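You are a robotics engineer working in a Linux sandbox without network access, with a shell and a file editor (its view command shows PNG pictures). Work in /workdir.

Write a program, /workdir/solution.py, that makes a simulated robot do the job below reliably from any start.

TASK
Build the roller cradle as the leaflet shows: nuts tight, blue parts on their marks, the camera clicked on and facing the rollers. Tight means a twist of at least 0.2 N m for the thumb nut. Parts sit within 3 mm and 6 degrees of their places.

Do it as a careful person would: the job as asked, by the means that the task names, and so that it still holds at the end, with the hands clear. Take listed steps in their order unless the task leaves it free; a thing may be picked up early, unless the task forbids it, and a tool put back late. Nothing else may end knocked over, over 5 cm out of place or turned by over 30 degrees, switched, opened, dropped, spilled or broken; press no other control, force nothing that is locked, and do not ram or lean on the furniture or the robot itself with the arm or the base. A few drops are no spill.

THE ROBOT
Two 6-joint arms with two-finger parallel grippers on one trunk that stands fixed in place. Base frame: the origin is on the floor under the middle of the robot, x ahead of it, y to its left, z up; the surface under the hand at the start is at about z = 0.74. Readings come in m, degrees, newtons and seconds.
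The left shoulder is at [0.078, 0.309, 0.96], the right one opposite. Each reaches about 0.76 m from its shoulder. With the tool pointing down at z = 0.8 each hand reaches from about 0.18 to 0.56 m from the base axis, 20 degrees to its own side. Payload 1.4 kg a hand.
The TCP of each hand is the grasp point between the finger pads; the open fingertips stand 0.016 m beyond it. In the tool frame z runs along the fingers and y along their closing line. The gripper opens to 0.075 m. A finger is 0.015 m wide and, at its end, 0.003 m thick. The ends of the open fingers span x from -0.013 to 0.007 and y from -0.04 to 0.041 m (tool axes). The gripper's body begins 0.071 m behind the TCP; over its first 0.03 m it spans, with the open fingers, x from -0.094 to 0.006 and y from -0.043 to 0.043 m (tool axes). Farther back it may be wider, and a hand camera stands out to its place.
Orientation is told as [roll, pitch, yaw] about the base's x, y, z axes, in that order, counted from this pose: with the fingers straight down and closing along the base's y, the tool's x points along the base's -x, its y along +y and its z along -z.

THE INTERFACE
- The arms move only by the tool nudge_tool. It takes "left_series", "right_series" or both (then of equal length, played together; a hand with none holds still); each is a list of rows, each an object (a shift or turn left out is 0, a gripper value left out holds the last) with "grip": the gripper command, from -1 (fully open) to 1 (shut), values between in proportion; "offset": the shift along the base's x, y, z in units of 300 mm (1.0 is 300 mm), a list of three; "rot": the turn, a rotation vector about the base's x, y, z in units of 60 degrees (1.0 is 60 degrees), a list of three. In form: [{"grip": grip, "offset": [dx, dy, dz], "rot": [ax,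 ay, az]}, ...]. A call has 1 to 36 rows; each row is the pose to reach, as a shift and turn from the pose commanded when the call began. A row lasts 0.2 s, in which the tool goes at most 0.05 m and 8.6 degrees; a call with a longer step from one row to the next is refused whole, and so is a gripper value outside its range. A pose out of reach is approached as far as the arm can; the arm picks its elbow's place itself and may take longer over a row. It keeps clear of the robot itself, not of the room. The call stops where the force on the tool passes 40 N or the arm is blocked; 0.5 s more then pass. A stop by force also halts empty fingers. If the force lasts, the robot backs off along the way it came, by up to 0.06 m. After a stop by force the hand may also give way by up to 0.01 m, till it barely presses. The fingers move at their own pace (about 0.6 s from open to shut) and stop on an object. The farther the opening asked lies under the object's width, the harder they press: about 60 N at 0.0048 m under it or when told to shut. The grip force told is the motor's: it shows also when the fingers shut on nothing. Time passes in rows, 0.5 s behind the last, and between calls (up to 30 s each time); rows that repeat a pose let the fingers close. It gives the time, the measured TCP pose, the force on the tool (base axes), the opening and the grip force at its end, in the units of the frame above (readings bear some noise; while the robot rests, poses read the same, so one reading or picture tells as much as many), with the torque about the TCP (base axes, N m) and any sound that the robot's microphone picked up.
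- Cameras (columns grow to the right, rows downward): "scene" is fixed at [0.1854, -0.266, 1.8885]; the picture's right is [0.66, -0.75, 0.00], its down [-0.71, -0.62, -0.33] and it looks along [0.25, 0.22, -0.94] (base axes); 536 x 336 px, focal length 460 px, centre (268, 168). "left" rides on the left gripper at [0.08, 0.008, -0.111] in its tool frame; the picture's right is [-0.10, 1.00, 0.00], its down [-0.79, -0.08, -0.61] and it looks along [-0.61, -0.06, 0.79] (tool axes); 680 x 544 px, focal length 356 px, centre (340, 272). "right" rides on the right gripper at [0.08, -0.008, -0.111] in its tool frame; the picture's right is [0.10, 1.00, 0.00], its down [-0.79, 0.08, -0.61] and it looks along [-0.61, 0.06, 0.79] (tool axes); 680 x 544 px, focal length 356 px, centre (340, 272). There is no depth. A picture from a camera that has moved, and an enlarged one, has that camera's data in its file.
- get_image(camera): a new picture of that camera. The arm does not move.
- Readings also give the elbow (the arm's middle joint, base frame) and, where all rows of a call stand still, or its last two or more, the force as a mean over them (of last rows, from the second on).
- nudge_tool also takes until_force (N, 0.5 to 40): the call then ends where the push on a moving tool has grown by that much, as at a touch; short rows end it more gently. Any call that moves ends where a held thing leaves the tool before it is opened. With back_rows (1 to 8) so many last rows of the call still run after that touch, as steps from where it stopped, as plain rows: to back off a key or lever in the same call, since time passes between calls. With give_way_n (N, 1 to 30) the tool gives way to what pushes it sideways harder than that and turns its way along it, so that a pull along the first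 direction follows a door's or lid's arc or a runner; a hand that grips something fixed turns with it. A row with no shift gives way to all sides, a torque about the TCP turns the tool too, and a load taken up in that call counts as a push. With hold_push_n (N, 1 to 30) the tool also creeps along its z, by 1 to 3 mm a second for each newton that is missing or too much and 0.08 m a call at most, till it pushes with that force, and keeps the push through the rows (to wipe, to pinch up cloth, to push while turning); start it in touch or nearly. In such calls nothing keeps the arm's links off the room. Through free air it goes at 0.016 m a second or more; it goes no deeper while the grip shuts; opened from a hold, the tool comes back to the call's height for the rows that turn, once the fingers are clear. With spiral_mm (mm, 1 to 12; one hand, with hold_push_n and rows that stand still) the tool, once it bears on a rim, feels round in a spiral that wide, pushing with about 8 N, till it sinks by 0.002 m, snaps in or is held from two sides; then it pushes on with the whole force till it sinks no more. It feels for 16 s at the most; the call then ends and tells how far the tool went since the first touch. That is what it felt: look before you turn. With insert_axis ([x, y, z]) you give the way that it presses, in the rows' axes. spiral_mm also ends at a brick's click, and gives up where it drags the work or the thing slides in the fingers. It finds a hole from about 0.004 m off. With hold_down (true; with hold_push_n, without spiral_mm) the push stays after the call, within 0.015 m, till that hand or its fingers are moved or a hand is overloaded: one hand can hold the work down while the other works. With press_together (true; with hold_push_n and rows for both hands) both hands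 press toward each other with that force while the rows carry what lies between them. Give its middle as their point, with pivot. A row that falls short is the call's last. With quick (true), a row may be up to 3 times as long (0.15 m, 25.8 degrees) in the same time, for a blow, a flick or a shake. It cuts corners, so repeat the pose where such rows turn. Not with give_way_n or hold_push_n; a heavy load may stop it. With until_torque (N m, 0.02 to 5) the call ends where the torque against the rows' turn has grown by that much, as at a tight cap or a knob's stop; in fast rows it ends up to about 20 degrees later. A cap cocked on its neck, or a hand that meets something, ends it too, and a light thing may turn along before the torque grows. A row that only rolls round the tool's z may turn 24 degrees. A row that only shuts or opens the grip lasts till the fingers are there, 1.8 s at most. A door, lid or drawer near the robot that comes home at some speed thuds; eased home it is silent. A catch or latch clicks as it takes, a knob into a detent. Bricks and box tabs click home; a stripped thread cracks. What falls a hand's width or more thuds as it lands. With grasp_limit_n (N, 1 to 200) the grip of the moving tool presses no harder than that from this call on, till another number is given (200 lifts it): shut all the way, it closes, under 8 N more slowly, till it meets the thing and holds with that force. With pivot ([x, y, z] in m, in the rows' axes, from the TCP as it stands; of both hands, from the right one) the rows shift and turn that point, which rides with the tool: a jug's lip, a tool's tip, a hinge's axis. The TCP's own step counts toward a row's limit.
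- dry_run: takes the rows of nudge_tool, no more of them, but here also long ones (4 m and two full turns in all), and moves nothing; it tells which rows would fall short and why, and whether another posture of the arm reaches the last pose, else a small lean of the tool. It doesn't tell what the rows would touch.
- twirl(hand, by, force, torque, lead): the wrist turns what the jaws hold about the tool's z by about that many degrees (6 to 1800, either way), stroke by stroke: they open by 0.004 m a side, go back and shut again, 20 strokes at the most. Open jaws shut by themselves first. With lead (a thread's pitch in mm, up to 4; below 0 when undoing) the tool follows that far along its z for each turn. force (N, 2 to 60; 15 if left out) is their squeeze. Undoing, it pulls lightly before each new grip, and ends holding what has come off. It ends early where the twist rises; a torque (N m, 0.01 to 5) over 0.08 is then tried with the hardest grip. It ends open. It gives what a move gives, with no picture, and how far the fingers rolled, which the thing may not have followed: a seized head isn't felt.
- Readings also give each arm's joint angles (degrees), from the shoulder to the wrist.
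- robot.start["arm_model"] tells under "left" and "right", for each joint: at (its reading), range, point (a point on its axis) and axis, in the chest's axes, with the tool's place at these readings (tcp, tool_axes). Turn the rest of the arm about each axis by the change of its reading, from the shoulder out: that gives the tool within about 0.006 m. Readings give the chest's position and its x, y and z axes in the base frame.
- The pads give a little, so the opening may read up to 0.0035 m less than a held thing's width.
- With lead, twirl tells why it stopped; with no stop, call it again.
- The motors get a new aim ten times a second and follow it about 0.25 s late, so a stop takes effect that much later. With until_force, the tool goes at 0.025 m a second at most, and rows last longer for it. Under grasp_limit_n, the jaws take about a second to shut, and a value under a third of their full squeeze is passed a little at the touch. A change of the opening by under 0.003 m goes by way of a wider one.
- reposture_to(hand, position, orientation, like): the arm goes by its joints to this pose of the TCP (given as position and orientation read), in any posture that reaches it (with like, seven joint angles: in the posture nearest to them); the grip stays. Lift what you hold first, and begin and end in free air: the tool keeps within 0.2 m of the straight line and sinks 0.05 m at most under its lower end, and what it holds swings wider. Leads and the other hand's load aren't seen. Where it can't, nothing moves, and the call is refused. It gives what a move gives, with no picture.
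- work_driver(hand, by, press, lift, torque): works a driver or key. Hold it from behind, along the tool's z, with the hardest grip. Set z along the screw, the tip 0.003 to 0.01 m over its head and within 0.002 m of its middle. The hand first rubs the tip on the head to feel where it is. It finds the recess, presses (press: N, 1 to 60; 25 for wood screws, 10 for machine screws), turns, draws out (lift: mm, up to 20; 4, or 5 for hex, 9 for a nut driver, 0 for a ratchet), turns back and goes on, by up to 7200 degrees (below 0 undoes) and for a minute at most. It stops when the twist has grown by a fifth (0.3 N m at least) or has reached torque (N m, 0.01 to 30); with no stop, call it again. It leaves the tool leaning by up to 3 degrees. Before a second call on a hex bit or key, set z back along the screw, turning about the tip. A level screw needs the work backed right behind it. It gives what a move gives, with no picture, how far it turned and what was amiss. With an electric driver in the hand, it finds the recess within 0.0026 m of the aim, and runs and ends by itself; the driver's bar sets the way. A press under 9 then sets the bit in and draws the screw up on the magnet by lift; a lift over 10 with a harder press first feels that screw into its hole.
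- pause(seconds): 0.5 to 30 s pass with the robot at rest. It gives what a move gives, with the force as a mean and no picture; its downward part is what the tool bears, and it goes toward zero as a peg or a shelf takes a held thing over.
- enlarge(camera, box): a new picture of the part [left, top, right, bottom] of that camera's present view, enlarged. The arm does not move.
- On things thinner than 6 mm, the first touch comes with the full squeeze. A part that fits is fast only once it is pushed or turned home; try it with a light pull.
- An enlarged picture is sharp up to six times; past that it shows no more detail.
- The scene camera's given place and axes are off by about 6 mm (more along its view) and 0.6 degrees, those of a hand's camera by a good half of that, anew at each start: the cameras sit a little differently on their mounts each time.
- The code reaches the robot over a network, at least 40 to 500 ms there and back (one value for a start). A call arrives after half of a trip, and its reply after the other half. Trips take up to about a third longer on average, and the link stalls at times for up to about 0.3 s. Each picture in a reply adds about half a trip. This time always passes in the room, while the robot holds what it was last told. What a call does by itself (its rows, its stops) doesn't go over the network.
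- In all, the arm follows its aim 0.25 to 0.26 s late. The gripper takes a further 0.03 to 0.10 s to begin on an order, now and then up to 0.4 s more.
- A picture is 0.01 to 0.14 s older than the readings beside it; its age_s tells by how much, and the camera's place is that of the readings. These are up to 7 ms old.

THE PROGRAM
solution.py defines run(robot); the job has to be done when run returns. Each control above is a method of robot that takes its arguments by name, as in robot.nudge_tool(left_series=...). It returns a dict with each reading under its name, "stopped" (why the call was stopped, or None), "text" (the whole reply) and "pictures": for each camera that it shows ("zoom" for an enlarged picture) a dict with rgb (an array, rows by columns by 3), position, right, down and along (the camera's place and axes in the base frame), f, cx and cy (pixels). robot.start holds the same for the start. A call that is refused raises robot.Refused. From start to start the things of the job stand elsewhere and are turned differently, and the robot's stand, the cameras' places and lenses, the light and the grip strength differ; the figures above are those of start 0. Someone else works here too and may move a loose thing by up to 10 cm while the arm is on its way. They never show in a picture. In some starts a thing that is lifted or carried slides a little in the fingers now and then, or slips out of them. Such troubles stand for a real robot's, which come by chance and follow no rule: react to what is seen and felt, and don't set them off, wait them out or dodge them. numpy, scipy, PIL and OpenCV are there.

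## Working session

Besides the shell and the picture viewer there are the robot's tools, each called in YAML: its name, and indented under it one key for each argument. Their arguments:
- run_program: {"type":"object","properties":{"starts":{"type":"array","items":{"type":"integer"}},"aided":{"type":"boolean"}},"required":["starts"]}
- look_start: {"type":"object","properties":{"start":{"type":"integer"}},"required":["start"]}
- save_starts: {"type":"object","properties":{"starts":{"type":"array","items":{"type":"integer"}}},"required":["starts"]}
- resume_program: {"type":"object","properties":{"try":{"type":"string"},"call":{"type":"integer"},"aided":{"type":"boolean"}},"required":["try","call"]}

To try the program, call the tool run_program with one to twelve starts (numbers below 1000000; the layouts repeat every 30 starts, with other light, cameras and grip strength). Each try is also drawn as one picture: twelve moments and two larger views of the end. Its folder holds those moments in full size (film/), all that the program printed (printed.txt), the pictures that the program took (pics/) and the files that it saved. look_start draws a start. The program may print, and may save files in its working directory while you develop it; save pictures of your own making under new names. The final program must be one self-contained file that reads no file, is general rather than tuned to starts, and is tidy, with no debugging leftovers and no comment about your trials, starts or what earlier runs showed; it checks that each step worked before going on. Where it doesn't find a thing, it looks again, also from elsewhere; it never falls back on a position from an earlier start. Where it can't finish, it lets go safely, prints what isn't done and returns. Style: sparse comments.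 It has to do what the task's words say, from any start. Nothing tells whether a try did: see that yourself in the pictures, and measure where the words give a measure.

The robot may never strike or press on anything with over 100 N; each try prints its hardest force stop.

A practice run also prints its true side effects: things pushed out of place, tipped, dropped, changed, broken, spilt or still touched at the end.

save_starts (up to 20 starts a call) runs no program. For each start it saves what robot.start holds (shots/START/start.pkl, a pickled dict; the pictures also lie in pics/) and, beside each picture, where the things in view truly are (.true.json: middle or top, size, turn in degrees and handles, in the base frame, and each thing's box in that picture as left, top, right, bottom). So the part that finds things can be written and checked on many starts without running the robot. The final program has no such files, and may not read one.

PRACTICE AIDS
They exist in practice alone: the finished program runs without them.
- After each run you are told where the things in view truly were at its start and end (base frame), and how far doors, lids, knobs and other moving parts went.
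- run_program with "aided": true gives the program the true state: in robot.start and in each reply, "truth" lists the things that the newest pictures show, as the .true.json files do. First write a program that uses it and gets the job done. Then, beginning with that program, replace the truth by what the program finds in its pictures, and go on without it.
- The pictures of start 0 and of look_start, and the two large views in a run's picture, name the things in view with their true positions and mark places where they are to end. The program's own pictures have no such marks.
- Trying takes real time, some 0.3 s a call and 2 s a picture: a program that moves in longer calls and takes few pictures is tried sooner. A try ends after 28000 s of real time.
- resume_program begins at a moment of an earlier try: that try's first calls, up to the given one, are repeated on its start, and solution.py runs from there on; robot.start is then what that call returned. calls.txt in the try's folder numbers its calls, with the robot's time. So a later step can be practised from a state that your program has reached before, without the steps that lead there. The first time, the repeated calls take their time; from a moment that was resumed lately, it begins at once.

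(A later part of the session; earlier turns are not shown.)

run_program:
  starts: [242,243,244,245,246,247,248,249,250,251,252,253]

```text
start 242: the program ran to its end; ended at 1983 s after 1031 calls; force stops 0; side effects: none; picture: runs/044_start242/film.png
truly, at the start (base frame, m): cradle bracket middle [0.336, 0.209, 0.76], turned -147.0 degrees; cradle bracket middle [0.442, 0.274, 0.76], turned 176.0 degrees; cradle bracket middle [0.479, -0.505, 0.76], turned -57.0 degrees; cradle bracket middle [0.627, 0.008, 0.76], turned -23.0 degrees; cradle rail middle [0.398, -0.097, 0.75], turned -85.0 degrees; roller saddle middle [0.353, 0.288, 0.767], turned 78.0 degrees; roller middle [0.402, -0.318, 0.77], turned -95.0 degrees; roller middle [0.452, -0.323, 0.77], turned -95.0 degrees; roller saddle middle [0.585, 0.099, 0.767], turned 92.0 degrees; roller middle [0.502, -0.327, 0.77], turned -95.0 degrees; roller middle [0.552, -0.332, 0.77], turned -95.0 degrees; end stop middle [0.49, 0.406, 0.79], turned -88.0 degrees; camera post middle [0.625, -0.301, 0.788], turned -130.0 degrees; thumb nut middle [0.476, 0.16, 0.766], turned 1.0 degrees; thumb nut middle [0.365, 0.39, 0.766], turned 34.0 degrees; thumb nut middle [0.674, 0.343, 0.766], turned 88.0 degrees
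truly, at the end (base frame, m): cradle bracket middle [0.531, -0.145, 0.772], turned -90.0 degrees; cradle bracket middle [0.469, 0.044, 0.772], turned 89.0 degrees; cradle bracket middle [0.469, -0.145, 0.772], turned 90.0 degrees; cradle bracket middle [0.531, 0.045, 0.772], turned -90.0 degrees; cradle rail middle [0.5, -0.05, 0.762], turned -90.0 degrees; roller saddle middle [0.5, -0.092, 0.78], turned 89.0 degrees; roller middle [0.523, -0.008, 0.802], turned -90.0 degrees; roller middle [0.477, -0.092, 0.802], turned -90.0 degrees; roller saddle middle [0.5, -0.009, 0.78], turned 90.0 degrees; roller middle [0.523, -0.093, 0.802], turned -91.0 degrees; roller middle [0.477, -0.008, 0.802], turned -89.0 degrees; end stop middle [0.5, 0.088, 0.803], turned -90.0 degrees; camera post middle [0.5, -0.189, 0.801], turned -89.0 degrees; thumb nut middle [0.536, -0.158, 0.783], turned -39.0 degrees; thumb nut middle [0.464, 0.058, 0.783], turned -40.0 degrees; thumb nut middle [0.464, -0.158, 0.783], turned -18.0 degrees
The cradle is built.

start 243: the program ran to its end; ended at 1380 s after 595 calls; force stops 0; side effects: none; picture: runs/044_start243/film.png
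truly, at the start (base frame, m): cradle bracket middle [0.626, 0.342, 0.76], turned -94.0 degrees; cradle bracket middle [0.51, 0.139, 0.76], turned 32.0 degrees; cradle bracket middle [0.359, -0.412, 0.76], turned 163.0 degrees; cradle bracket middle [0.561, -0.388, 0.76], turned 115.0 degrees; cradle rail middle [0.307, 0.156, 0.75], turned 88.0 degrees; roller saddle middle [0.255, 0.073, 0.767], turned 166.0 degrees; roller middle [0.512, -0.49, 0.77], turned -86.0 degrees; roller middle [0.562, -0.487, 0.77], turned -86.0 degrees; roller saddle middle [0.54, 0.06, 0.767], turned -60.0 degrees; roller middle [0.612, -0.483, 0.77], turned -86.0 degrees; roller middle [0.662, -0.48, 0.77], turned -86.0 degrees; end stop middle [0.309, -0.126, 0.79], turned 29.0 degrees; camera post middle [0.37, -0.281, 0.788], turned -105.0 degrees; thumb nut middle [0.45, 0.357, 0.766], turned -140.0 degrees; thumb nut middle [0.591, 0.199, 0.766], turned 174.0 degrees; thumb nut middle [0.516, 0.286, 0.778], turned -61.0 degrees
truly, at the end (base frame, m): cradle bracket middle [0.48, -0.005, 0.772], turned -90.0 degrees; cradle bracket middle [0.419, -0.005, 0.772], turned 90.0 degrees; cradle bracket middle [0.419, -0.195, 0.772], turned 90.0 degrees; cradle bracket middle [0.481, -0.195, 0.772], turned -90.0 degrees; cradle rail middle [0.307, 0.156, 0.75], turned 88.0 degrees; roller saddle middle [0.255, 0.073, 0.767], turned 166.0 degrees; roller middle [0.512, -0.49, 0.77], turned -86.0 degrees; roller middle [0.562, -0.487, 0.77], turned -86.0 degrees; roller saddle middle [0.54, 0.06, 0.767], turned -60.0 degrees; roller middle [0.612, -0.483, 0.77], turned -86.0 degrees; roller middle [0.662, -0.48, 0.77], turned -86.0 degrees; end stop middle [0.309, -0.126, 0.79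], turned 29.0 degrees; camera post middle [0.37, -0.281, 0.788], turned -105.0 degrees; thumb nut middle [0.486, -0.208, 0.783], turned 43.0 degrees; thumb nut middle [0.273, -0.17, 0.752], turned -159.0 degrees; thumb nut middle [0.486, 0.008, 0.783], turned -80.0 degrees
Trying again: the thumb nut is not where it was.
Trying again: no free way for the hand.
Trying again: no free way for the hand.
Trying again: no free way for the hand.
Trying again: no free way for the hand.
Trying again: no free way for the hand.
Trying again: no free way for the hand.
Trying again: no free way for the hand.
Trying again: no free way for the hand.
Trying again: no free way for the hand.
Trying again: no free way for the hand.
Not in place: thumb nut, rail, saddle, saddle, roller, roller, roller, roller, end stop, camera post, camera.

start 244: the program ran to its end; ended at 1865 s after 1063 calls; force stops 0; side effects: none; picture: runs/044_start244/film.png
truly, at the start (base frame, m): cradle bracket middle [0.269, 0.396, 0.76], turned 140.0 degrees; cradle bracket middle [0.337, 0.131, 0.76], turned -113.0 degrees; cradle bracket middle [0.474, -0.335, 0.76], turned -96.0 degrees; cradle bracket middle [0.384, -0.269, 0.76], turned 77.0 degrees; cradle rail middle [0.27, -0.101, 0.75], turned 89.0 degrees; roller saddle middle [0.343, 0.362, 0.767], turned 0.0 degrees; roller middle [0.41, -0.496, 0.77], turned -71.0 degrees; roller middle [0.458, -0.48, 0.77], turned -71.0 degrees; roller saddle middle [0.442, 0.4, 0.767], turned 159.0 degrees; roller middle [0.505, -0.464, 0.77], turned -71.0 degrees; roller middle [0.553, -0.448, 0.77], turned -71.0 degrees; end stop middle [0.331, 0.213, 0.79], turned 162.0 degrees; camera post middle [0.351, -0.367,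 0.788], turned -144.0 degrees; thumb nut middle [0.585, 0.326, 0.766], turned -96.0 degrees; thumb nut middle [0.519, 0.18, 0.766], turned -52.0 degrees; thumb nut middle [0.33, 0.022, 0.766], turned 165.0 degrees
truly, at the end (base frame, m): cradle bracket middle [0.419, 0.045, 0.772], turned 89.0 degrees; cradle bracket middle [0.481, 0.045, 0.772], turned -90.0 degrees; cradle bracket middle [0.481, -0.145, 0.772], turned -90.0 degrees; cradle bracket middle [0.419, -0.145, 0.772], turned 89.0 degrees; cradle rail middle [0.45, -0.049, 0.762], turned 90.0 degrees; roller saddle middle [0.45, -0.008, 0.78], turned 90.0 degrees; roller middle [0.473, -0.093, 0.802], turned -91.0 degrees; roller middle [0.473, -0.007, 0.802], turned -90.0 degrees; roller saddle middle [0.45, -0.093, 0.78], turned 89.0 degrees; roller middle [0.427, -0.008, 0.802], turned -91.0 degrees; roller middle [0.426, -0.093, 0.802], turned -91.0 degrees; end stop middle [0.451, 0.087, 0.803], turned -90.0 degrees; camera post middle [0.45, -0.189, 0.801], turned -90.0 degrees; thumb nut middle [0.414, 0.058, 0.783], turned -49.0 degrees; thumb nut middle [0.414, -0.158, 0.783], turned 175.0 degrees; thumb nut middle [0.486, -0.158, 0.783], turned 170.0 degrees
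Trying again: the thumb nut is not where it was.
The cradle is built.

start 245: the program ran to its end; ended at 1466 s after 615 calls; force stops 0; side effects: none; picture: runs/044_start245/film.png
truly, at the start (base frame, m): cradle bracket middle [0.573, 0.244, 0.76], turned -80.0 degrees; cradle bracket middle [0.522, 0.515, 0.76], turned -29.0 degrees; cradle bracket middle [0.47, -0.218, 0.76], turned -26.0 degrees; cradle bracket middle [0.29, -0.253, 0.76], turned 159.0 degrees; cradle rail middle [0.237, 0.073, 0.75], turned 61.0 degrees; roller saddle middle [0.414, 0.487, 0.767], turned -103.0 degrees; roller middle [0.44, -0.334, 0.77], turned -76.0 degrees; roller middle [0.489, -0.322, 0.77], turned -76.0 degrees; roller saddle middle [0.377, 0.206, 0.767], turned -177.0 degrees; roller middle [0.537, -0.31, 0.77], turned -76.0 degrees; roller middle [0.586, -0.298, 0.77], turned -76.0 degrees; end stop middle [0.226, 0.248, 0.79], turned -173.0 degrees; camera post middle [0.347, -0.418, 0.788], turned 179.0 degrees; thumb nut middle [0.455, 0.276, 0.766], turned 41.0 degrees; thumb nut middle [0.418, 0.356, 0.778], turned -170.0 degrees; thumb nut middle [0.57, 0.404, 0.766], turned -51.0 degrees
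truly, at the end (base frame, m): cradle bracket middle [0.431, -0.095, 0.772], turned -90.0 degrees; cradle bracket middle [0.431, 0.095, 0.772], turned -90.0 degrees; cradle bracket middle [0.369, -0.095, 0.772], turned 90.0 degrees; cradle bracket middle [0.369, 0.095, 0.772], turned 90.0 degrees; cradle rail middle [0.237, 0.073, 0.75], turned 61.0 degrees; roller saddle middle [0.414, 0.487, 0.767], turned -103.0 degrees; roller middle [0.44, -0.334, 0.77], turned -76.0 degrees; roller middle [0.489, -0.322, 0.77], turned -76.0 degrees; roller saddle middle [0.377, 0.206, 0.767], turned -177.0 degrees; roller middle [0.537, -0.31, 0.77], turned -76.0 degrees; roller middle [0.586, -0.298, 0.77], turned -76.0 degrees; end stop middle [0.226, 0.248, 0.79], turned -173.0 degrees; camera post middle [0.347, -0.418, 0.788], turned 179.0 degrees; thumb nut middle [0.436, 0.108, 0.783], turned 72.0 degrees; thumb nut middle [0.364, 0.108, 0.783], turned 147.0 degrees; thumb nut middle [0.436, -0.108, 0.783], turned -111.0 degrees
Trying again: out of reach.
Trying again: no free way for the hand.
Trying again: no free way for the hand.
Trying again: no free way for the hand.
Trying again: no free way for the hand.
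Trying again: no free way for the hand.
Trying again: no free way for the hand.
Trying again: no free way for the hand.
Trying again: no free way for the hand.
Trying again: no free way for the hand.
Trying again: no free way for the hand.
Trying again: no free way for the hand.
Not in place: rail, saddle, saddle, roller, roller, roller, roller, end stop, camera post, camera.

start 246: the program ran to its end; ended at 1974 s after 1123 calls; force stops 0; side effects: none; picture: runs/044_start246/film.png
truly, at the start (base frame, m): cradle bracket middle [0.668, 0.35, 0.76], turned 9.0 degrees; cradle bracket middle [0.334, 0.169, 0.76], turned -32.0 degrees; cradle bracket middle [0.406, -0.289, 0.76], turned 22.0 degrees; cradle bracket middle [0.278, -0.259, 0.76], turned -178.0 degrees; cradle rail middle [0.267, -0.049, 0.75], turned 87.0 degrees; roller saddle middle [0.304, 0.405, 0.767], turned -40.0 degrees; roller middle [0.41, -0.469, 0.77], turned -72.0 degrees; roller middle [0.458, -0.454, 0.77], turned -72.0 degrees; roller saddle middle [0.495, 0.402, 0.767], turned 125.0 degrees; roller middle [0.506, -0.439, 0.77], turned -72.0 degrees; roller middle [0.553, -0.424, 0.77], turned -72.0 degrees; end stop middle [0.331, 0.297, 0.79], turned -2.0 degrees; camera post middle [0.266, -0.514, 0.788], turned -51.0 degrees; thumb nut middle [0.512, 0.167, 0.766], turned 127.0 degrees; thumb nut middle [0.39, 0.324, 0.766], turned -34.0 degrees; thumb nut middle [0.282, 0.258, 0.766], turned 114.0 degrees
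truly, at the end (base frame, m): cradle bracket middle [0.481, -0.145, 0.772], turned -90.0 degrees; cradle bracket middle [0.481, 0.045, 0.772], turned -90.0 degrees; cradle bracket middle [0.419, -0.145, 0.772], turned 90.0 degrees; cradle bracket middle [0.419, 0.045, 0.772], turned 90.0 degrees; cradle rail middle [0.45, -0.05, 0.762], turned 90.0 degrees; roller saddle middle [0.45, -0.009, 0.78], turned -91.0 degrees; roller middle [0.473, -0.01, 0.802], turned -91.0 degrees; roller middle [0.427, -0.008, 0.802], turned -90.0 degrees; roller saddle middle [0.449, -0.092, 0.78], turned 90.0 degrees; roller middle [0.472, -0.092, 0.802], turned -90.0 degrees; roller middle [0.426, -0.092, 0.802], turned -90.0 degrees; end stop middle [0.45, 0.088, 0.803], turned -90.0 degrees; camera post middle [0.45, -0.189, 0.801], turned 90.0 degrees; thumb nut middle [0.414, -0.158, 0.783], turned -6.0 degrees; thumb nut middle [0.414, 0.058, 0.783], turned -9.0 degrees; thumb nut middle [0.486, -0.158, 0.783], turned 55.0 degrees
Trying again: stopped in row 10 (right hand): the held thing left the tool; the commanded pose is now the measured one.
Trying again: something is in the way of the saddle.
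The cradle is built.

start 247: the program ran to its end; ended at 1567 s after 991 calls; force stops 0; side effects: none; picture: runs/044_start247/film.png
truly, at the start (base frame, m): cradle bracket middle [0.594, 0.477, 0.76], turned -87.0 degrees; cradle bracket middle [0.298, 0.145, 0.76], turned -43.0 degrees; cradle bracket middle [0.247, -0.293, 0.76], turned -178.0 degrees; cradle bracket middle [0.587, -0.301, 0.76], turned 23.0 degrees; cradle rail middle [0.335, -0.075, 0.75], turned -104.0 degrees; roller saddle middle [0.49, 0.477, 0.767], turned 99.0 degrees; roller middle [0.357, -0.459, 0.77], turned -56.0 degrees; roller middle [0.398, -0.431, 0.77], turned -56.0 degrees; roller saddle middle [0.303, 0.237, 0.767], turned -93.0 degrees; roller middle [0.439, -0.403, 0.77], turned -56.0 degrees; roller middle [0.48, -0.374, 0.77], turned -56.0 degrees; end stop middle [0.357, 0.359, 0.79], turned 145.0 degrees; camera post middle [0.592, -0.071, 0.788], turned 150.0 degrees; thumb nut middle [0.575, 0.167, 0.766], turned -111.0 degrees; thumb nut middle [0.607, 0.417, 0.766], turned -170.0 degrees; thumb nut middle [0.477, 0.24, 0.766], turned -173.0 degrees
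truly, at the end (base frame, m): cradle bracket middle [0.48, -0.095, 0.772], turned -92.0 degrees; cradle bracket middle [0.481, 0.095, 0.772], turned -90.0 degrees; cradle bracket middle [0.419, -0.095, 0.772], turned 90.0 degrees; cradle bracket middle [0.42, 0.095, 0.772], turned 88.0 degrees; cradle rail middle [0.45, -0.001, 0.762], turned -90.0 degrees; roller saddle middle [0.45, -0.042, 0.78], turned 90.0 degrees; roller middle [0.473, 0.04, 0.802], turned -91.0 degrees; roller middle [0.427, 0.041, 0.802], turned -91.0 degrees; roller saddle middle [0.45, 0.041, 0.78], turned -91.0 degrees; roller middle [0.472, -0.042, 0.802], turned -90.0 degrees; roller middle [0.427, -0.042, 0.802], turned -90.0 degrees; end stop middle [0.45, 0.138, 0.803], turned -90.0 degrees; camera post middle [0.45, -0.138, 0.801], turned 90.0 degrees; thumb nut middle [0.414, -0.108, 0.783], turned -143.0 degrees; thumb nut middle [0.486, -0.108, 0.783], turned 25.0 degrees; thumb nut middle [0.486, 0.108, 0.783], turned -60.0 degrees
Trying again: the bracket is not where it was.
The cradle is built.

start 248: the program ran to its end; ended at 2112 s after 1137 calls; force stops 0; side effects: none; picture: runs/044_start248/film.png
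truly, at the start (base frame, m): cradle bracket middle [0.323, 0.228, 0.76], turned 165.0 degrees; cradle bracket middle [0.634, 0.02, 0.76], turned -114.0 degrees; cradle bracket middle [0.678, -0.53, 0.76], turned -167.0 degrees; cradle bracket middle [0.349, -0.432, 0.76], turned 111.0 degrees; cradle rail middle [0.39, -0.014, 0.75], turned 96.0 degrees; roller saddle middle [0.324, -0.036, 0.767], turned -10.0 degrees; roller middle [0.423, -0.368, 0.77], turned -113.0 degrees; roller middle [0.469, -0.387, 0.77], turned -113.0 degrees; roller saddle middle [0.543, 0.37, 0.767], turned -119.0 degrees; roller middle [0.515, -0.407, 0.77], turned -113.0 degrees; roller middle [0.561, -0.426, 0.77], turned -113.0 degrees; end stop middle [0.574, 0.304, 0.79], turned -59.0 degrees; camera post middle [0.369, -0.265, 0.788], turned 78.0 degrees; thumb nut middle [0.492, 0.27, 0.778], turned 139.0 degrees; thumb nut middle [0.647, 0.225, 0.766], turned 156.0 degrees; thumb nut middle [0.513, -0.075, 0.778], turned -101.0 degrees
truly, at the end (base frame, m): cradle bracket middle [0.469, 0.045, 0.772], turned 90.0 degrees; cradle bracket middle [0.53, 0.045, 0.772], turned -89.0 degrees; cradle bracket middle [0.531, -0.145, 0.772], turned -90.0 degrees; cradle bracket middle [0.469, -0.145, 0.772], turned 90.0 degrees; cradle rail middle [0.5, -0.051, 0.762], turned 90.0 degrees; roller saddle middle [0.5, -0.092, 0.78], turned -90.0 degrees; roller middle [0.477, -0.008, 0.802], turned -90.0 degrees; roller middle [0.522, -0.008, 0.802], turned -90.0 degrees; roller saddle middle [0.5, -0.008, 0.78], turned -90.0 degrees; roller middle [0.478, -0.093, 0.802], turned -90.0 degrees; roller middle [0.523, -0.093, 0.802], turned -90.0 degrees; end stop middle [0.5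, 0.087, 0.803], turned -90.0 degrees; camera post middle [0.501, -0.188, 0.801], turned 90.0 degrees; thumb nut middle [0.464, 0.058, 0.783], turned 110.0 degrees; thumb nut middle [0.536, 0.058, 0.783], turned 167.0 degrees; thumb nut middle [0.536, -0.158, 0.783], turned -142.0 degrees
The cradle is built.

start 249: the program ran to its end; ended at 2015 s after 945 calls; force stops 0; side effects: none; picture: runs/044_start249/film.png
truly, at the start (base frame, m): cradle bracket middle [0.518, 0.108, 0.76], turned 178.0 degrees; cradle bracket middle [0.242, 0.07, 0.76], turned 148.0 degrees; cradle bracket middle [0.565, -0.399, 0.76], turned 149.0 degrees; cradle bracket middle [0.269, -0.269, 0.76], turned -118.0 degrees; cradle rail middle [0.501, -0.112, 0.75], turned -80.0 degrees; roller saddle middle [0.417, 0.417, 0.767], turned -108.0 degrees; roller middle [0.241, -0.38, 0.77], turned -91.0 degrees; roller middle [0.291, -0.381, 0.77], turned -91.0 degrees; roller saddle middle [0.609, 0.268, 0.767], turned 152.0 degrees; roller middle [0.341, -0.382, 0.77], turned -91.0 degrees; roller middle [0.391, -0.384, 0.77], turned -91.0 degrees; end stop middle [0.216, 0.222, 0.79], turned -85.0 degrees; camera post middle [0.202, -0.033, 0.788], turned 9.0 degrees; thumb nut middle [0.266, 0.004, 0.766], turned 106.0 degrees; thumb nut middle [0.404, 0.032, 0.778], turned -3.0 degrees; thumb nut middle [0.262, 0.133, 0.766], turned 71.0 degrees
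truly, at the end (base frame, m): cradle bracket middle [0.431, -0.005, 0.772], turned -90.0 degrees; cradle bracket middle [0.369, -0.005, 0.772], turned 90.0 degrees; cradle bracket middle [0.431, -0.195, 0.772], turned -90.0 degrees; cradle bracket middle [0.369, -0.195, 0.772], turned 89.0 degrees; cradle rail middle [0.399, -0.1, 0.762], turned 90.0 degrees; roller saddle middle [0.399, -0.058, 0.78], turned -90.0 degrees; roller middle [0.376, -0.142, 0.802], turned -90.0 degrees; roller middle [0.423, -0.142, 0.802], turned -90.0 degrees; roller saddle middle [0.4, -0.142, 0.78], turned 90.0 degrees; roller middle [0.376, -0.058, 0.802], turned -90.0 degrees; roller middle [0.422, -0.058, 0.802], turned -90.0 degrees; end stop middle [0.399, 0.038, 0.803], turned -90.0 degrees; camera post middle [0.4, -0.238, 0.801], turned -90.0 degrees; thumb nut middle [0.436, -0.208, 0.783], turned 32.0 degrees; thumb nut middle [0.436, 0.008, 0.783], turned -151.0 degrees; thumb nut middle [0.364, -0.208, 0.783], turned 10.0 degrees
The cradle is built.

start 250: the program ran to its end; ended at 1967 s after 1074 calls; force stops 0; side effects: none; picture: runs/044_start250/film.png
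truly, at the start (base frame, m): cradle bracket middle [0.559, 0.202, 0.76], turned -118.0 degrees; cradle bracket middle [0.432, 0.171, 0.76], turned -98.0 degrees; cradle bracket middle [0.532, -0.285, 0.76], turned 14.0 degrees; cradle bracket middle [0.376, -0.257, 0.76], turned 85.0 degrees; cradle rail middle [0.333, -0.031, 0.75], turned 90.0 degrees; roller saddle middle [0.594, -0.017, 0.767], turned 121.0 degrees; roller middle [0.382, -0.385, 0.77], turned -87.0 degrees; roller middle [0.432, -0.383, 0.77], turned -87.0 degrees; roller saddle middle [0.318, 0.345, 0.767], turned -76.0 degrees; roller middle [0.482, -0.38, 0.77], turned -87.0 degrees; roller middle [0.532, -0.378, 0.77], turned -87.0 degrees; end stop middle [0.374, 0.258, 0.79], turned 28.0 degrees; camera post middle [0.694, -0.355, 0.788], turned -48.0 degrees; thumb nut middle [0.639, 0.366, 0.766], turned -76.0 degrees; thumb nut middle [0.429, 0.422, 0.766], turned 10.0 degrees; thumb nut middle [0.345, 0.19, 0.766], turned -98.0 degrees
truly, at the end (base frame, m): cradle bracket middle [0.469, 0.045, 0.772], turned 89.0 degrees; cradle bracket middle [0.531, 0.045, 0.772], turned -90.0 degrees; cradle bracket middle [0.47, -0.145, 0.772], turned 90.0 degrees; cradle bracket middle [0.531, -0.145, 0.772], turned -90.0 degrees; cradle rail middle [0.5, -0.05, 0.762], turned 90.0 degrees; roller saddle middle [0.5, -0.091, 0.78], turned 90.0 degrees; roller middle [0.523, -0.007, 0.802], turned -90.0 degrees; roller middle [0.523, -0.091, 0.802], turned -90.0 degrees; roller saddle middle [0.5, -0.008, 0.78], turned -90.0 degrees; roller middle [0.477, -0.007, 0.802], turned -89.0 degrees; roller middle [0.477, -0.09, 0.802], turned -90.0 degrees; end stop middle [0.5, 0.087, 0.803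], turned -89.0 degrees; camera post middle [0.499, -0.188, 0.801], turned -90.0 degrees; thumb nut middle [0.464, -0.158, 0.783], turned -103.0 degrees; thumb nut middle [0.464, 0.058, 0.783], turned -18.0 degrees; thumb nut middle [0.536, -0.158, 0.783], turned -139.0 degrees
The cradle is built.

start 251: the program ran to its end; ended at 2357 s after 1214 calls; force stops 0; side effects: none; picture: runs/044_start251/film.png
truly, at the start (base frame, m): cradle bracket middle [0.603, 0.26, 0.76], turned -81.0 degrees; cradle bracket middle [0.401, 0.25, 0.76], turned -174.0 degrees; cradle bracket middle [0.507, -0.433, 0.76], turned -82.0 degrees; cradle bracket middle [0.655, -0.361, 0.76], turned 71.0 degrees; cradle rail middle [0.398, -0.036, 0.75], turned -113.0 degrees; roller saddle middle [0.334, 0.315, 0.767], turned -3.0 degrees; roller middle [0.394, -0.275, 0.77], turned -117.0 degrees; roller middle [0.438, -0.298, 0.77], turned -117.0 degrees; roller saddle middle [0.684, 0.331, 0.767], turned -159.0 degrees; roller middle [0.482, -0.321, 0.77], turned -117.0 degrees; roller middle [0.527, -0.344, 0.77], turned -117.0 degrees; end stop middle [0.384, 0.491, 0.79], turned 17.0 degrees; camera post middle [0.653, -0.285, 0.788], turned 58.0 degrees; thumb nut middle [0.547, 0.392, 0.778], turned 73.0 degrees; thumb nut middle [0.401, 0.403, 0.766], turned 51.0 degrees; thumb nut middle [0.559, -0.088, 0.778], turned -54.0 degrees
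truly, at the end (base frame, m): cradle bracket middle [0.581, 0.095, 0.772], turned -90.0 degrees; cradle bracket middle [0.519, 0.095, 0.772], turned 90.0 degrees; cradle bracket middle [0.581, -0.095, 0.772], turned -90.0 degrees; cradle bracket middle [0.52, -0.095, 0.772], turned 90.0 degrees; cradle rail middle [0.55, 0.001, 0.762], turned -90.0 degrees; roller saddle middle [0.55, -0.041, 0.78], turned -90.0 degrees; roller middle [0.527, 0.043, 0.802], turned -90.0 degrees; roller middle [0.573, 0.043, 0.802], turned -90.0 degrees; roller saddle middle [0.55, 0.043, 0.78], turned 90.0 degrees; roller middle [0.527, -0.042, 0.802], turned -91.0 degrees; roller middle [0.573, -0.041, 0.802], turned -90.0 degrees; end stop middle [0.55, 0.138, 0.803], turned -90.0 degrees; camera post middle [0.55, -0.139, 0.801], turned 90.0 degrees; thumb nut middle [0.586, 0.108, 0.783], turned 74.0 degrees; thumb nut middle [0.514, 0.108, 0.783], turned 43.0 degrees; thumb nut middle [0.586, -0.108, 0.783], turned -159.0 degrees
Trying again: the bracket is not where it was.
The cradle is built.

start 252: the program ran to its end; ended at 2328 s after 1262 calls; force stops 0; side effects: none; picture: runs/044_start252/film.png
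truly, at the start (base frame, m): cradle bracket middle [0.493, 0.485, 0.76], turned -9.0 degrees; cradle bracket middle [0.672, 0.1, 0.76], turned -8.0 degrees; cradle bracket middle [0.429, -0.206, 0.76], turned -168.0 degrees; cradle bracket middle [0.53, -0.202, 0.76], turned 166.0 degrees; cradle rail middle [0.409, 0.005, 0.75], turned 82.0 degrees; roller saddle middle [0.38, 0.452, 0.767], turned 152.0 degrees; roller middle [0.432, -0.323, 0.77], turned -120.0 degrees; roller middle [0.476, -0.348, 0.77], turned -120.0 degrees; roller saddle middle [0.667, 0.251, 0.767], turned 93.0 degrees; roller middle [0.519, -0.372, 0.77], turned -120.0 degrees; roller middle [0.563, -0.397, 0.77], turned -120.0 degrees; end stop middle [0.377, 0.258, 0.79], turned -30.0 degrees; camera post middle [0.344, 0.074, 0.788], turned -153.0 degrees; thumb nut middle [0.386, 0.337, 0.766], turned 161.0 degrees; thumb nut middle [0.738, 0.392, 0.766], turned 64.0 degrees; thumb nut middle [0.564, 0.306, 0.766], turned -74.0 degrees
truly, at the end (base frame, m): cradle bracket middle [0.581, 0.145, 0.772], turned -90.0 degrees; cradle bracket middle [0.519, 0.145, 0.772], turned 90.0 degrees; cradle bracket middle [0.58, -0.045, 0.772], turned -91.0 degrees; cradle bracket middle [0.519, -0.045, 0.772], turned 90.0 degrees; cradle rail middle [0.55, 0.051, 0.762], turned 90.0 degrees; roller saddle middle [0.55, 0.092, 0.78], turned 90.0 degrees; roller middle [0.527, 0.007, 0.802], turned -90.0 degrees; roller middle [0.527, 0.092, 0.802], turned -90.0 degrees; roller saddle middle [0.55, 0.008, 0.78], turned 90.0 degrees; roller middle [0.573, 0.008, 0.802], turned -90.0 degrees; roller middle [0.573, 0.091, 0.802], turned -90.0 degrees; end stop middle [0.549, 0.188, 0.803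], turned -90.0 degrees; camera post middle [0.55, -0.089, 0.801], turned 89.0 degrees; thumb nut middle [0.586, 0.158, 0.783], turned 144.0 degrees; thumb nut middle [0.586, -0.058, 0.783], turned 41.0 degrees; thumb nut middle [0.514, 0.158, 0.783], turned -105.0 degrees
The cradle is built.

start 253: the program ran to its end; ended at 1849 s after 989 calls; force stops 0; side effects: none; picture: runs/044_start253/film.png
truly, at the start (base frame, m): cradle bracket middle [0.473, 0.105, 0.76], turned -90.0 degrees; cradle bracket middle [0.295, 0.243, 0.76], turned -49.0 degrees; cradle bracket middle [0.566, -0.291, 0.76], turned -171.0 degrees; cradle bracket middle [0.259, -0.262, 0.76], turned 39.0 degrees; cradle rail middle [0.341, -0.161, 0.75], turned 84.0 degrees; roller saddle middle [0.219, 0.147, 0.767], turned -6.0 degrees; roller middle [0.484, -0.46, 0.77], turned -114.0 degrees; roller middle [0.529, -0.481, 0.77], turned -114.0 degrees; roller saddle middle [0.454, 0.338, 0.767], turned 110.0 degrees; roller middle [0.575, -0.501, 0.77], turned -114.0 degrees; roller middle [0.621, -0.521, 0.77], turned -114.0 degrees; end stop middle [0.538, 0.102, 0.79], turned 110.0 degrees; camera post middle [0.413, -0.433, 0.788], turned -151.0 degrees; thumb nut middle [0.627, 0.096, 0.766], turned -128.0 degrees; thumb nut middle [0.283, 0.149, 0.766], turned 115.0 degrees; thumb nut middle [0.404, 0.094, 0.766], turned -15.0 degrees
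truly, at the end (base frame, m): cradle bracket middle [0.481, -0.055, 0.772], turned -90.0 degrees; cradle bracket middle [0.481, -0.245, 0.772], turned -90.0 degrees; cradle bracket middle [0.419, -0.245, 0.772], turned 90.0 degrees; cradle bracket middle [0.419, -0.055, 0.772], turned 90.0 degrees; cradle rail middle [0.45, -0.151, 0.762], turned -90.0 degrees; roller saddle middle [0.45, -0.193, 0.78], turned -91.0 degrees; roller middle [0.473, -0.109, 0.802], turned -91.0 degrees; roller middle [0.427, -0.108, 0.802], turned -91.0 degrees; roller saddle middle [0.45, -0.108, 0.78], turned 90.0 degrees; roller middle [0.473, -0.193, 0.802], turned -91.0 degrees; roller middle [0.427, -0.192, 0.802], turned -90.0 degrees; end stop middle [0.45, -0.012, 0.803], turned -90.0 degrees; camera post middle [0.45, -0.288, 0.801], turned -90.0 degrees; thumb nut middle [0.414, -0.042, 0.783], turned -127.0 degrees; thumb nut middle [0.486, -0.258, 0.783], turned 115.0 degrees; thumb nut middle [0.414, -0.258, 0.783], turned -52.0 degrees
The cradle is built.
```

```bash
cd /workdir; sed -n '/^def plan_strokes/,$p' src/k_plan.py; ls runs/044_start243 runs/044_start243/film; ls runs/044_start243/pics | tail -4; tail -22 runs/044_start243/calls.txt | cut -c1-260; echo; tail -28 runs/044_start245/calls.txt | cut -c1-260
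```

```text
def plan_strokes(arms, relief, seat):
    """The arm and grasp that turn a knob farthest, where a stroke begins, and how far it goes."""
    plans = []
    for arm, lean in itertools.product(arms, range(-10, 60, 5)):
        R = rot(EY * -lean * DEG) @ DOWN
        x, _, z = (FINGERTIP @ R.T).T
        low = x[z < z.min() + 4 * MM]
        grasp = pose((-(low.min() + low.max()) / 2, 0, 43 * MM - z.min()), R)
        inward = heading(ARM_BASE[arm.side] - seat[:3, 3])
        starts = np.array([standing(*seat[:3, 3], inward + a * DEG) for a in range(0, 360, 5)])
        poses = starts @ grasp
        easy = np.maximum(strain(arm, poses), strain(arm, pose(EZ * 0.012) @ poses)) < 1.2
        ok = easy & relief.admits(poses, 0.04, 3)
        for a, b in np.flatnonzero(np.diff(np.pad(ok, 1))).reshape(-1, 2):
            merit = min(b - a, 43) * 10 - 2 * abs(lean) - 30 * arm.parked
            plans.append((merit, arm, grasp, starts[b - 1], (b - a - 1) * 5 * DEG))
    if max((p[-1] for p in plans), default=0) < 30 * DEG:
        raise Trouble('there is no room to turn the thumb nut')
    return max(plans, key=lambda p: p[0])[1:]


def easiest_stretch(arm, seat, grasp, span):
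    """The part of a stroke in which the joints' friction hides the knob's torque least."""
    angles = np.arange(0, span + DEG, 5 * DEG)
    path = [arm.joints(turned(seat, -EZ * a) @ grasp) for a in angles]
    rubbing = np.abs(np.diff(path, axis=0)) @ (STIFFNESS * FRICTION)
    steps = min(len(rubbing), 16)
    return angles[np.convolve(rubbing, np.ones(steps), 'valid').argmin()], angles[steps]


def plan_way(arm, relief, goal, opening):
    """Joint angles of a way to the goal that keeps the hand and its load off everything."""
    load = apply(arm.hold, np.vstack([arm.held.shape.skin[0], arm.held.shape.corners])) if arm.held else np.array([PAD])
    outline = np.vstack([load, HAND_POINTS, finger_points(arm.gap)])
    ends = np.array([apply(arm.cal.tool(q), load[::9]) for q in (arm.q, goal)])

    @cache
    def clear(a, b):
        n = int(np.abs(np.subtract(b, a) * (1, 1, 1, 0.5, 0.5, 0.3)).max() / (1.5 * DEG)) + 2
        poses = np.array([arm.cal.tool(q) for q in np.linspace(a, b, n)])
        away = np.array([np.linalg.norm(apply(T, load[::9]) - ends, axis=2).max(1).min() for T in poses])
        for near, far, extra in ((0.01, 0.04, 0), (0.04, 0.09, 5), (0.09, 9, 17)):
            some = poses[(away > near) & (away <= far)]
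            if (any(DECK.distance(apply(inv(arm.cal.base) @ T, outline)).min() < (3 + extra) * MM for T in some)
                    or not all(relief.admits(some, gap, extra).all() for gap in {arm.gap, opening or arm.gap})
                    or arm.held and not relief.spares(some, load, 3 + extra).all()):
                return False
        return True

    def lifted(q, k):
        up = q - np.array([0, 9, 0, 0, 0, 0]) * k * DEG
        folded = up + np.array([0, -6, 9, 0, 0, 0]) * k * DEG * ramp(q[2], 110 * DEG, 60 * DEG)
        return [np.clip(v, *(LIMITS.T * 0.97)) for v in (q + (up - q) / max(k, 1), folded)][max(2 - k, 0):]

    asides = [moved(arm.tool, np.array([x, 0, 0, 0, 0, a * DEG])) for x in (0.035, 0.01) for a in (0, -15, 15, -28, 28)]
    starts = [[arm.q]] + [[arm.q, arm.cal.joints(T)] for T in asides if arm.cal.room(T)[1] > 2 * DEG]
    far = norm((ends[1] - ends[0]).mean(0)) > 0.05
    up, down = ((1, 2, 0, 3, 4) if far and end[:, 2].min() < TABLE_Z + 0.13 else range(5) for end in ends)
    for start, i, k in sorted(itertools.product(starts, range(5), range(5)), key=lambda c: 4 * len(c[0]) + c[1] + c[2]):
        way = start + lifted(start[-1], up[i]) + lifted(goal, down[k])[::-1] + [goal]
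        if all(clear(tuple(a), tuple(b)) for a, b in zip(way, way[1:])):
            return way
    raise Trouble('no free way for the hand')


def plan_view(arm, relief, point, distance, roll):
    """Joint angles from which the hand's camera looks steeply down on the point, clear of the fingers."""
    sight = arm.cal.mount[:3, 3] + distance * rot(EY * -21 * DEG)[:, 2]
    out = heading(point - ARM_BASE[arm.side])
    turns = [rot(EZ * out) @ rot(EY * -tip * DEG) @ rot(EZ * yaw * DEG) @ rot(EY * back * DEG) @ DOWN
             for tip in range(0, 61, 6) for yaw in range(-100, 101, 20) for back in (0, 15)]
    poses = np.array([pose(point - R @ sight, R) for R in turns])
    cost = (strain(arm, poses) + 5 * (poses[:, 2, :3] @ unit(sight - arm.cal.mount[:3, 3]))
            + np.abs(arm.cal.room(poses)[0][:, 5] - roll * DEG) / (40 * DEG))
    cost[~relief.admits(poses, OPEN, 17)] = np.inf
    return arm.cal.joints(poses[cost.argmin()]) if np.isfinite(cost.min()) else None
runs/044_start243:
calls.txt
film
film.png
pics
printed.txt
solution.py

runs/044_start243/film:
00_0s.png
01_39s.png
02_95s.png
03_143s.png
04_207s.png
05_327s.png
06_458s.png
07_705s.png
08_824s.png
09_977s.png
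10_1211s.png
11_1380s.png
649_right.json
649_right.png
653_right.json
653_right.png
574 1295.9 s nudge_tool
575 1297.3 s nudge_tool
576 1299.5 s nudge_tool
577 1299.9 s enlarge
578 1306.5 s nudge_tool
579 1307.0 s get_image
580 1309.5 s nudge_tool
581 1311.2 s nudge_tool
582 1313.2 s nudge_tool
583 1314.6 s nudge_tool
584 1316.0 s nudge_tool
585 1318.4 s nudge_tool
586 1318.8 s get_image
587 1329.3 s nudge_tool
588 1331.1 s nudge_tool
589 1332.3 s reposture_to
590 1338.4 s nudge_tool
591 1338.8 s get_image
592 1341.7 s nudge_tool
593 1345.6 s nudge_tool
594 1346.0 s get_image
595 1380.3 s nudge_tool

588 1385.4 s enlarge
589 1386.6 s nudge_tool
590 1387.5 s nudge_tool
591 1393.8 s nudge_tool
592 1394.5 s reposture_to
593 1395.5 s nudge_tool
594 1397.8 s nudge_tool
595 1397.9 s enlarge
596 1398.8 s nudge_tool
597 1400.9 s nudge_tool
598 1401.0 s enlarge
599 1402.0 s nudge_tool
600 1403.0 s nudge_tool
601 1404.1 s nudge_tool
602 1405.1 s nudge_tool
603 1406.0 s nudge_tool
604 1406.8 s nudge_tool
605 1407.7 s nudge_tool
606 1409.5 s nudge_tool
607 1409.5 s enlarge
608 1416.7 s nudge_tool
609 1417.4 s reposture_to
610 1423.5 s nudge_tool
611 1424.2 s reposture_to
612 1426.2 s nudge_tool
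613 1431.5 s nudge_tool
614 1431.5 s get_image
615 1466.1 s nudge_tool
```

View /workdir/runs/044_start243/film.png

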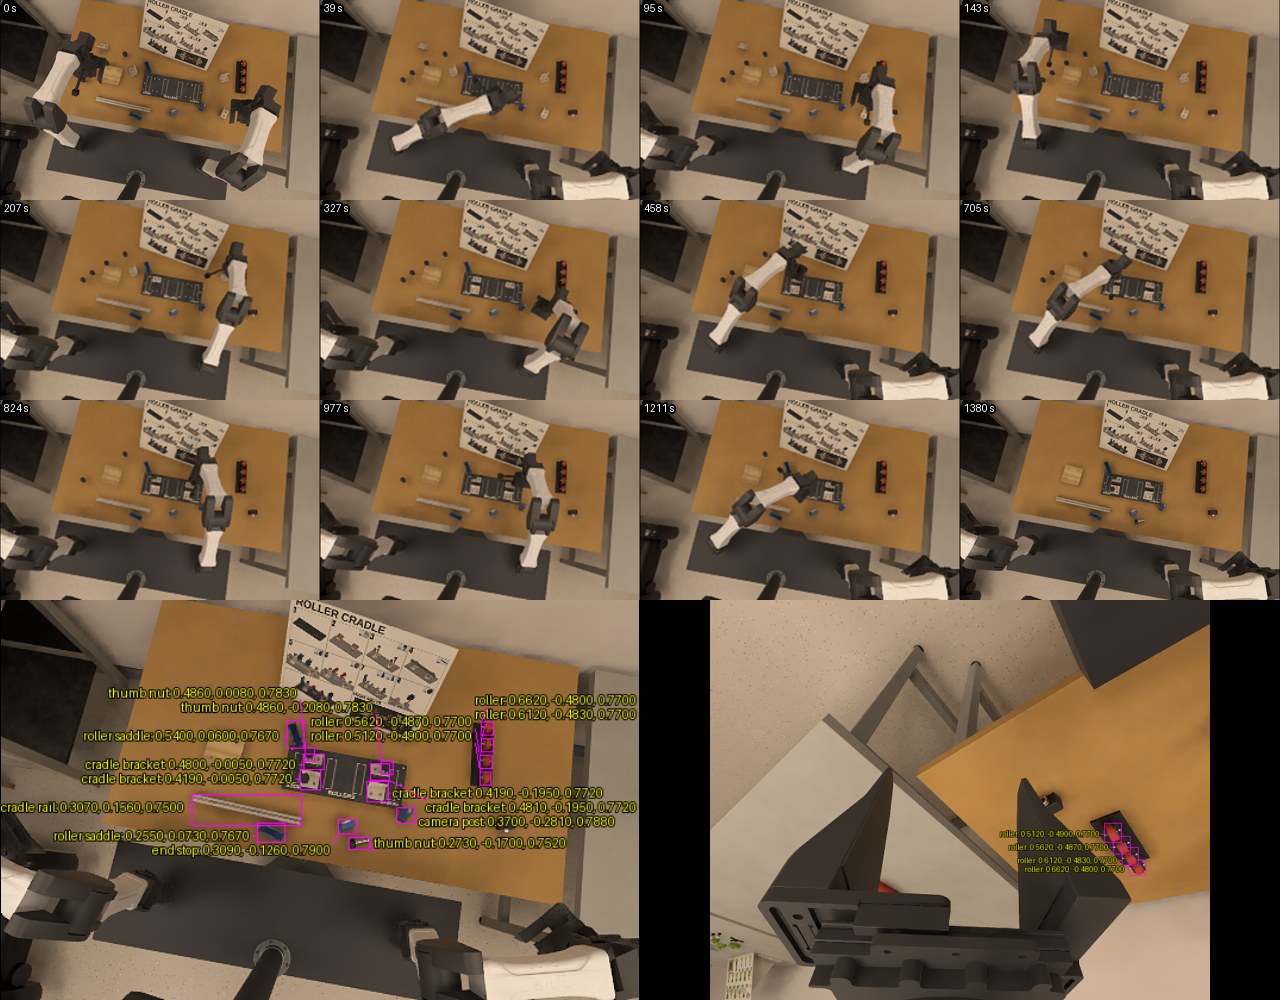

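View /workdir/runs/044_start245/film.png

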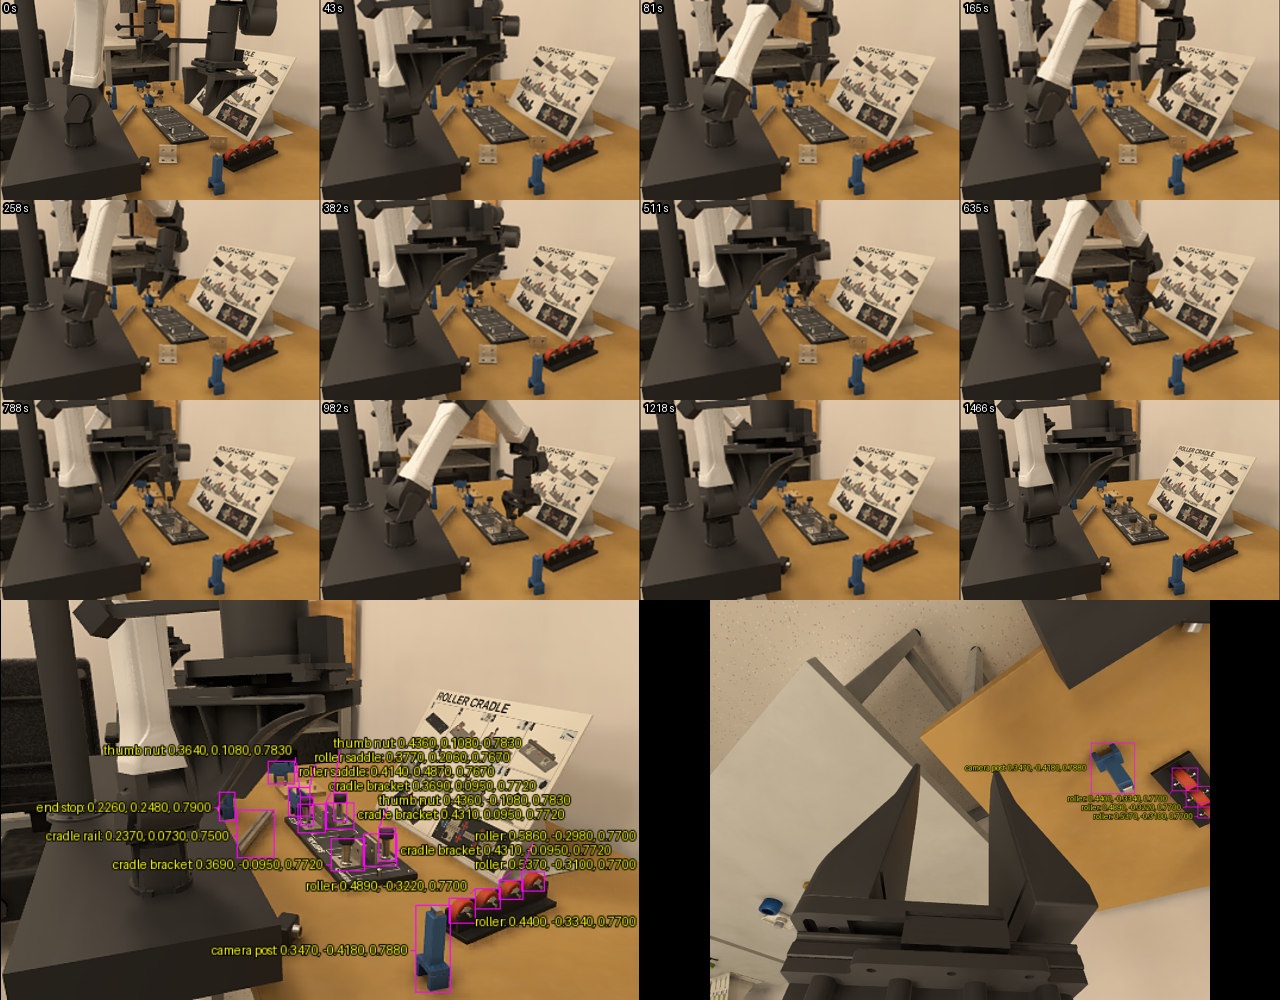

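```bash
cd /workdir; ls -d runs/03[4-9]* runs/04[01]* | tr '\n' ' '; grep -h "advance <at rail\|pick <rail" runs/034_start215/log.txt; grep -h "> advance <at thumb\|pick <thumb" runs/034_start213/log.txt | tail -4; cat t20.py | head -12; cat src/f_cal.py | head -90; cat runs/044_start245/pics/$(ls runs/044_start245/pics | tail -2 | head -1); python3 m.py v/a.png 3 1 $(ls runs/044_start243/pics/*.png | tail -5) $(ls runs/044_start245/pics/*.png | tail -1)
```

```text
runs/034_start210 runs/034_start211 runs/034_start212 runs/034_start213 runs/034_start214 runs/034_start215 runs/034_start216 runs/034_start217 runs/034_start218 runs/034_start219 runs/034_start220 runs/034_start237 runs/035_start219 runs/036_start221 runs/036_start222 runs/036_start223 runs/036_start224 runs/036_start225 runs/036_start226 runs/036_start227 runs/036_start228 runs/036_start229 runs/036_start230 runs/037_start225 runs/038_start222 runs/039_start228 runs/040_start221 runs/041_start231 runs/041_start232 runs/041_start233 runs/041_start234 runs/041_start235 runs/041_start236 runs/041_start238 runs/041_start239 runs/041_start240 runs/041_start241  674 1158.8 > advance <at rail [0 0]>
 674 1158.8  > pick <rail [217 63 750]> <carry left 0.8 w20 o36 lean -0 to [385 -12 752]>
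 679 1174.5 > advance <at rail [0 0]>
 679 1174.5  > pick <rail [222 61 749]> <carry left 2.5 w20 o36 lean 0 to [385 -12 752]>
 558 1092.7  > pick <thumb nut [517 290 779]> <carry left 0.0 w26 o42 lean 15 to [385 142 740]>
 579 1130.3 > advance <at thumb nut [108 -36]>
 579 1130.3  > pick <thumb nut [382 144 765]> <carry right 0.3 w26 o42 lean 25 to [412 -206 756]>
 611 1183.8 > advance <at thumb nut [108 -36]>
from dev import *
class R: Refused=KeyError
def ck(run,n):
    fs=sorted(glob.glob('/workdir/runs/%s/ck*.pkl'%run)); f=[x for x in fs if int(x[-8:-4])<=n][-1]; print(f); return load(f,R)[0]
if __name__=='__main__':
    job=ck('024_start147',932); w=job.world
    t=w.all(RAIL)[0]; p=job.steps[2][0]; rel=Relief(w.bodies(t))
    print(show(t),job.plate.T[:3,3],heading(job.plate.T[:,0])/DEG)
    print(source_stance(job.arms,t,rel).costs.min(1), target_stance(job.arms,p,p.goal(job.plate),rel).costs.min(1))
    for o in w.things:
        if o is not t:
            r=Relief(w.bodies(t,o)); print(show(o),'%.2f'%o.score,source_stance(job.arms,t,r).costs.min(1), target_stance(job.arms,p,p.goal(job.plate),r).costs.min(1))


# ---------------------------------------------------------------- where a hand truly is

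UNITS = np.array([MM] * 3 + [DEG] * 3)


def joint_axes(side, q):
    T, joints = forward(side, q)
    swung = rot(EZ * q[0])
    wrist_yaw = -swung @ rot(EY * q[1:4].sum()) @ EX
    axes = np.array([EZ, swung[:, 1], swung[:, 1], swung[:, 1], wrist_yaw, T[:3, 2]])
    return T, np.vstack([ARM_BASE[side], joints, joints[3]]), axes


def jacobian(side, q):
    T, places, axes = joint_axes(side, q)
    return np.vstack([np.cross(axes, T[:3, 3] - places).T, axes.T])


def gravity_torques(side, q):
    T, places, axes = joint_axes(side, q)
    centres = np.array([places[1:3].mean(0), places[2:4].mean(0), places[3], places[4], places[4] + 0.07 * T[:3, 2]])
    weights = np.array([10, 10, 5, 4, 8]) * (np.arange(6)[:, None] <= (1, 2, 2, 3, 5))
    return (np.cross(weights @ centres - weights.sum(1)[:, None] * places, -EZ) * axes).sum(1)


def lever(arm):
    """Takes a shift and turn at one point to those of a point that lies `arm` from it."""
    return np.block([[np.eye(3), -cross_matrix(arm)], [np.zeros((3, 3)), np.eye(3)]])


class Calibration:
    """Kalman filter for what lies between an arm's readings and its true pose, fed by the hand's camera."""
    ZERO, SAG, PLAY, WINDUP, BASE, CAMERA, LOCAL = range(7)
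    SPREAD = np.array([np.array([0.5, 1.2, 1.2, 2.2, 1.2, 1]) * DEG, np.array([0, 0.08, 0.1, 0.7, 0.9, 0]) * DEG,
                       np.array([0.1, 0.03, 0.03, 0.03, 0.04, 0.04]) * DEG, [0.3, 0.06, 0.06, 0.06, 0.1, 0.1],
                       [7, 7, 2, 0.7, 1.2, 0.7] * UNITS, [3.5, 3.5, 4.5, 0.4, 0.4, 0.4] * UNITS,
                       [0.6, 0.6, 0.6, 0.12, 0.12, 0.12] * UNITS])

    def __init__(self, side, mount):
        self.side, self.told_mount = side, mount
        self.x = np.zeros((7, 6))
        self.P = np.diag(self.SPREAD.ravel() ** 2)

    @property
    def mount(self):
        return moved(self.told_mount, self.x[self.CAMERA])

    @property
    def base(self):
        return shifted(turned(np.eye(4), self.x[self.BASE, 3:], ARM_BASE[self.side]), self.x[self.BASE, :3])

    def factors(self, q, play, lag):
        return np.array([np.ones(6), gravity_torques(self.side, q), play + np.zeros(6), lag + np.zeros(6)])

    def tool(self, q, play=0.0, lag=0.0):
        true_q = q + (self.x[:4] * self.factors(q, play, lag)).sum(0)
        return moved(self.base @ forward(self.side, true_q)[0], self.x[self.LOCAL])

    def joints(self, T):
        """The readings at which the tool truly has pose T."""
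        true_q = inverse(self.side, inv(self.base) @ moved(T, -self.x[self.LOCAL]))[0]
        q = true_q - self.x[self.ZERO]
        return q - self.x[self.SAG] * gravity_torques(self.side, q)

    def room(self, T):
        """Joint readings, roughly, and their distance from the limits, for many poses at once."""
        q, room = inverse(self.side, inv(self.base) @ T)
        q = q - self.x[self.ZERO]
        return q, np.minimum(np.minimum(q - LIMITS[:, 0], LIMITS[:, 1] - q).min(-1), room + 3 * DEG)

    def sensitivity(self, q, play, lag):
        """How the camera's pose, taken at the TCP, follows the unknowns."""
        T, J = self.tool(q, play, lag), jacobian(self.side, q + self.x[self.ZERO])
        mount = lever(-T[:3, :3] @ self.mount[:3, 3]) @ np.kron(np.eye(2), T[:3, :3])
        return np.hstack([J * f for f in self.factors(q, play, lag)]
                         + [lever(T[:3, 3] - ARM_BASE[self.side]), mount, np.eye(6)])

    def forget(self, share):
        keep = np.ones(self.x.shape)
        keep[self.LOCAL] = 1 - share
        self.x *= keep
        self.P = self.P * np.outer(keep, keep) + np.diag(((1 - keep ** 2) * self.SPREAD ** 2).ravel())

    def doubt(self, H):
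        return np.linalg.cholesky(H @ self.P @ H.T)

    def learn(self, H, x, cov):
        """Takes over what a fit found, given in units of the doubt."""
{"position": [0.3104, 0.1495, 1.0173], "right": [0.5116, 0.8581, -0.0448], "down": [0.7535, -0.423, 0.5032], "along": [0.4129, -0.2912, -0.863], "f": 355.6, "cx": 340.0, "cy": 272.0, "age_s": 0.1}
```

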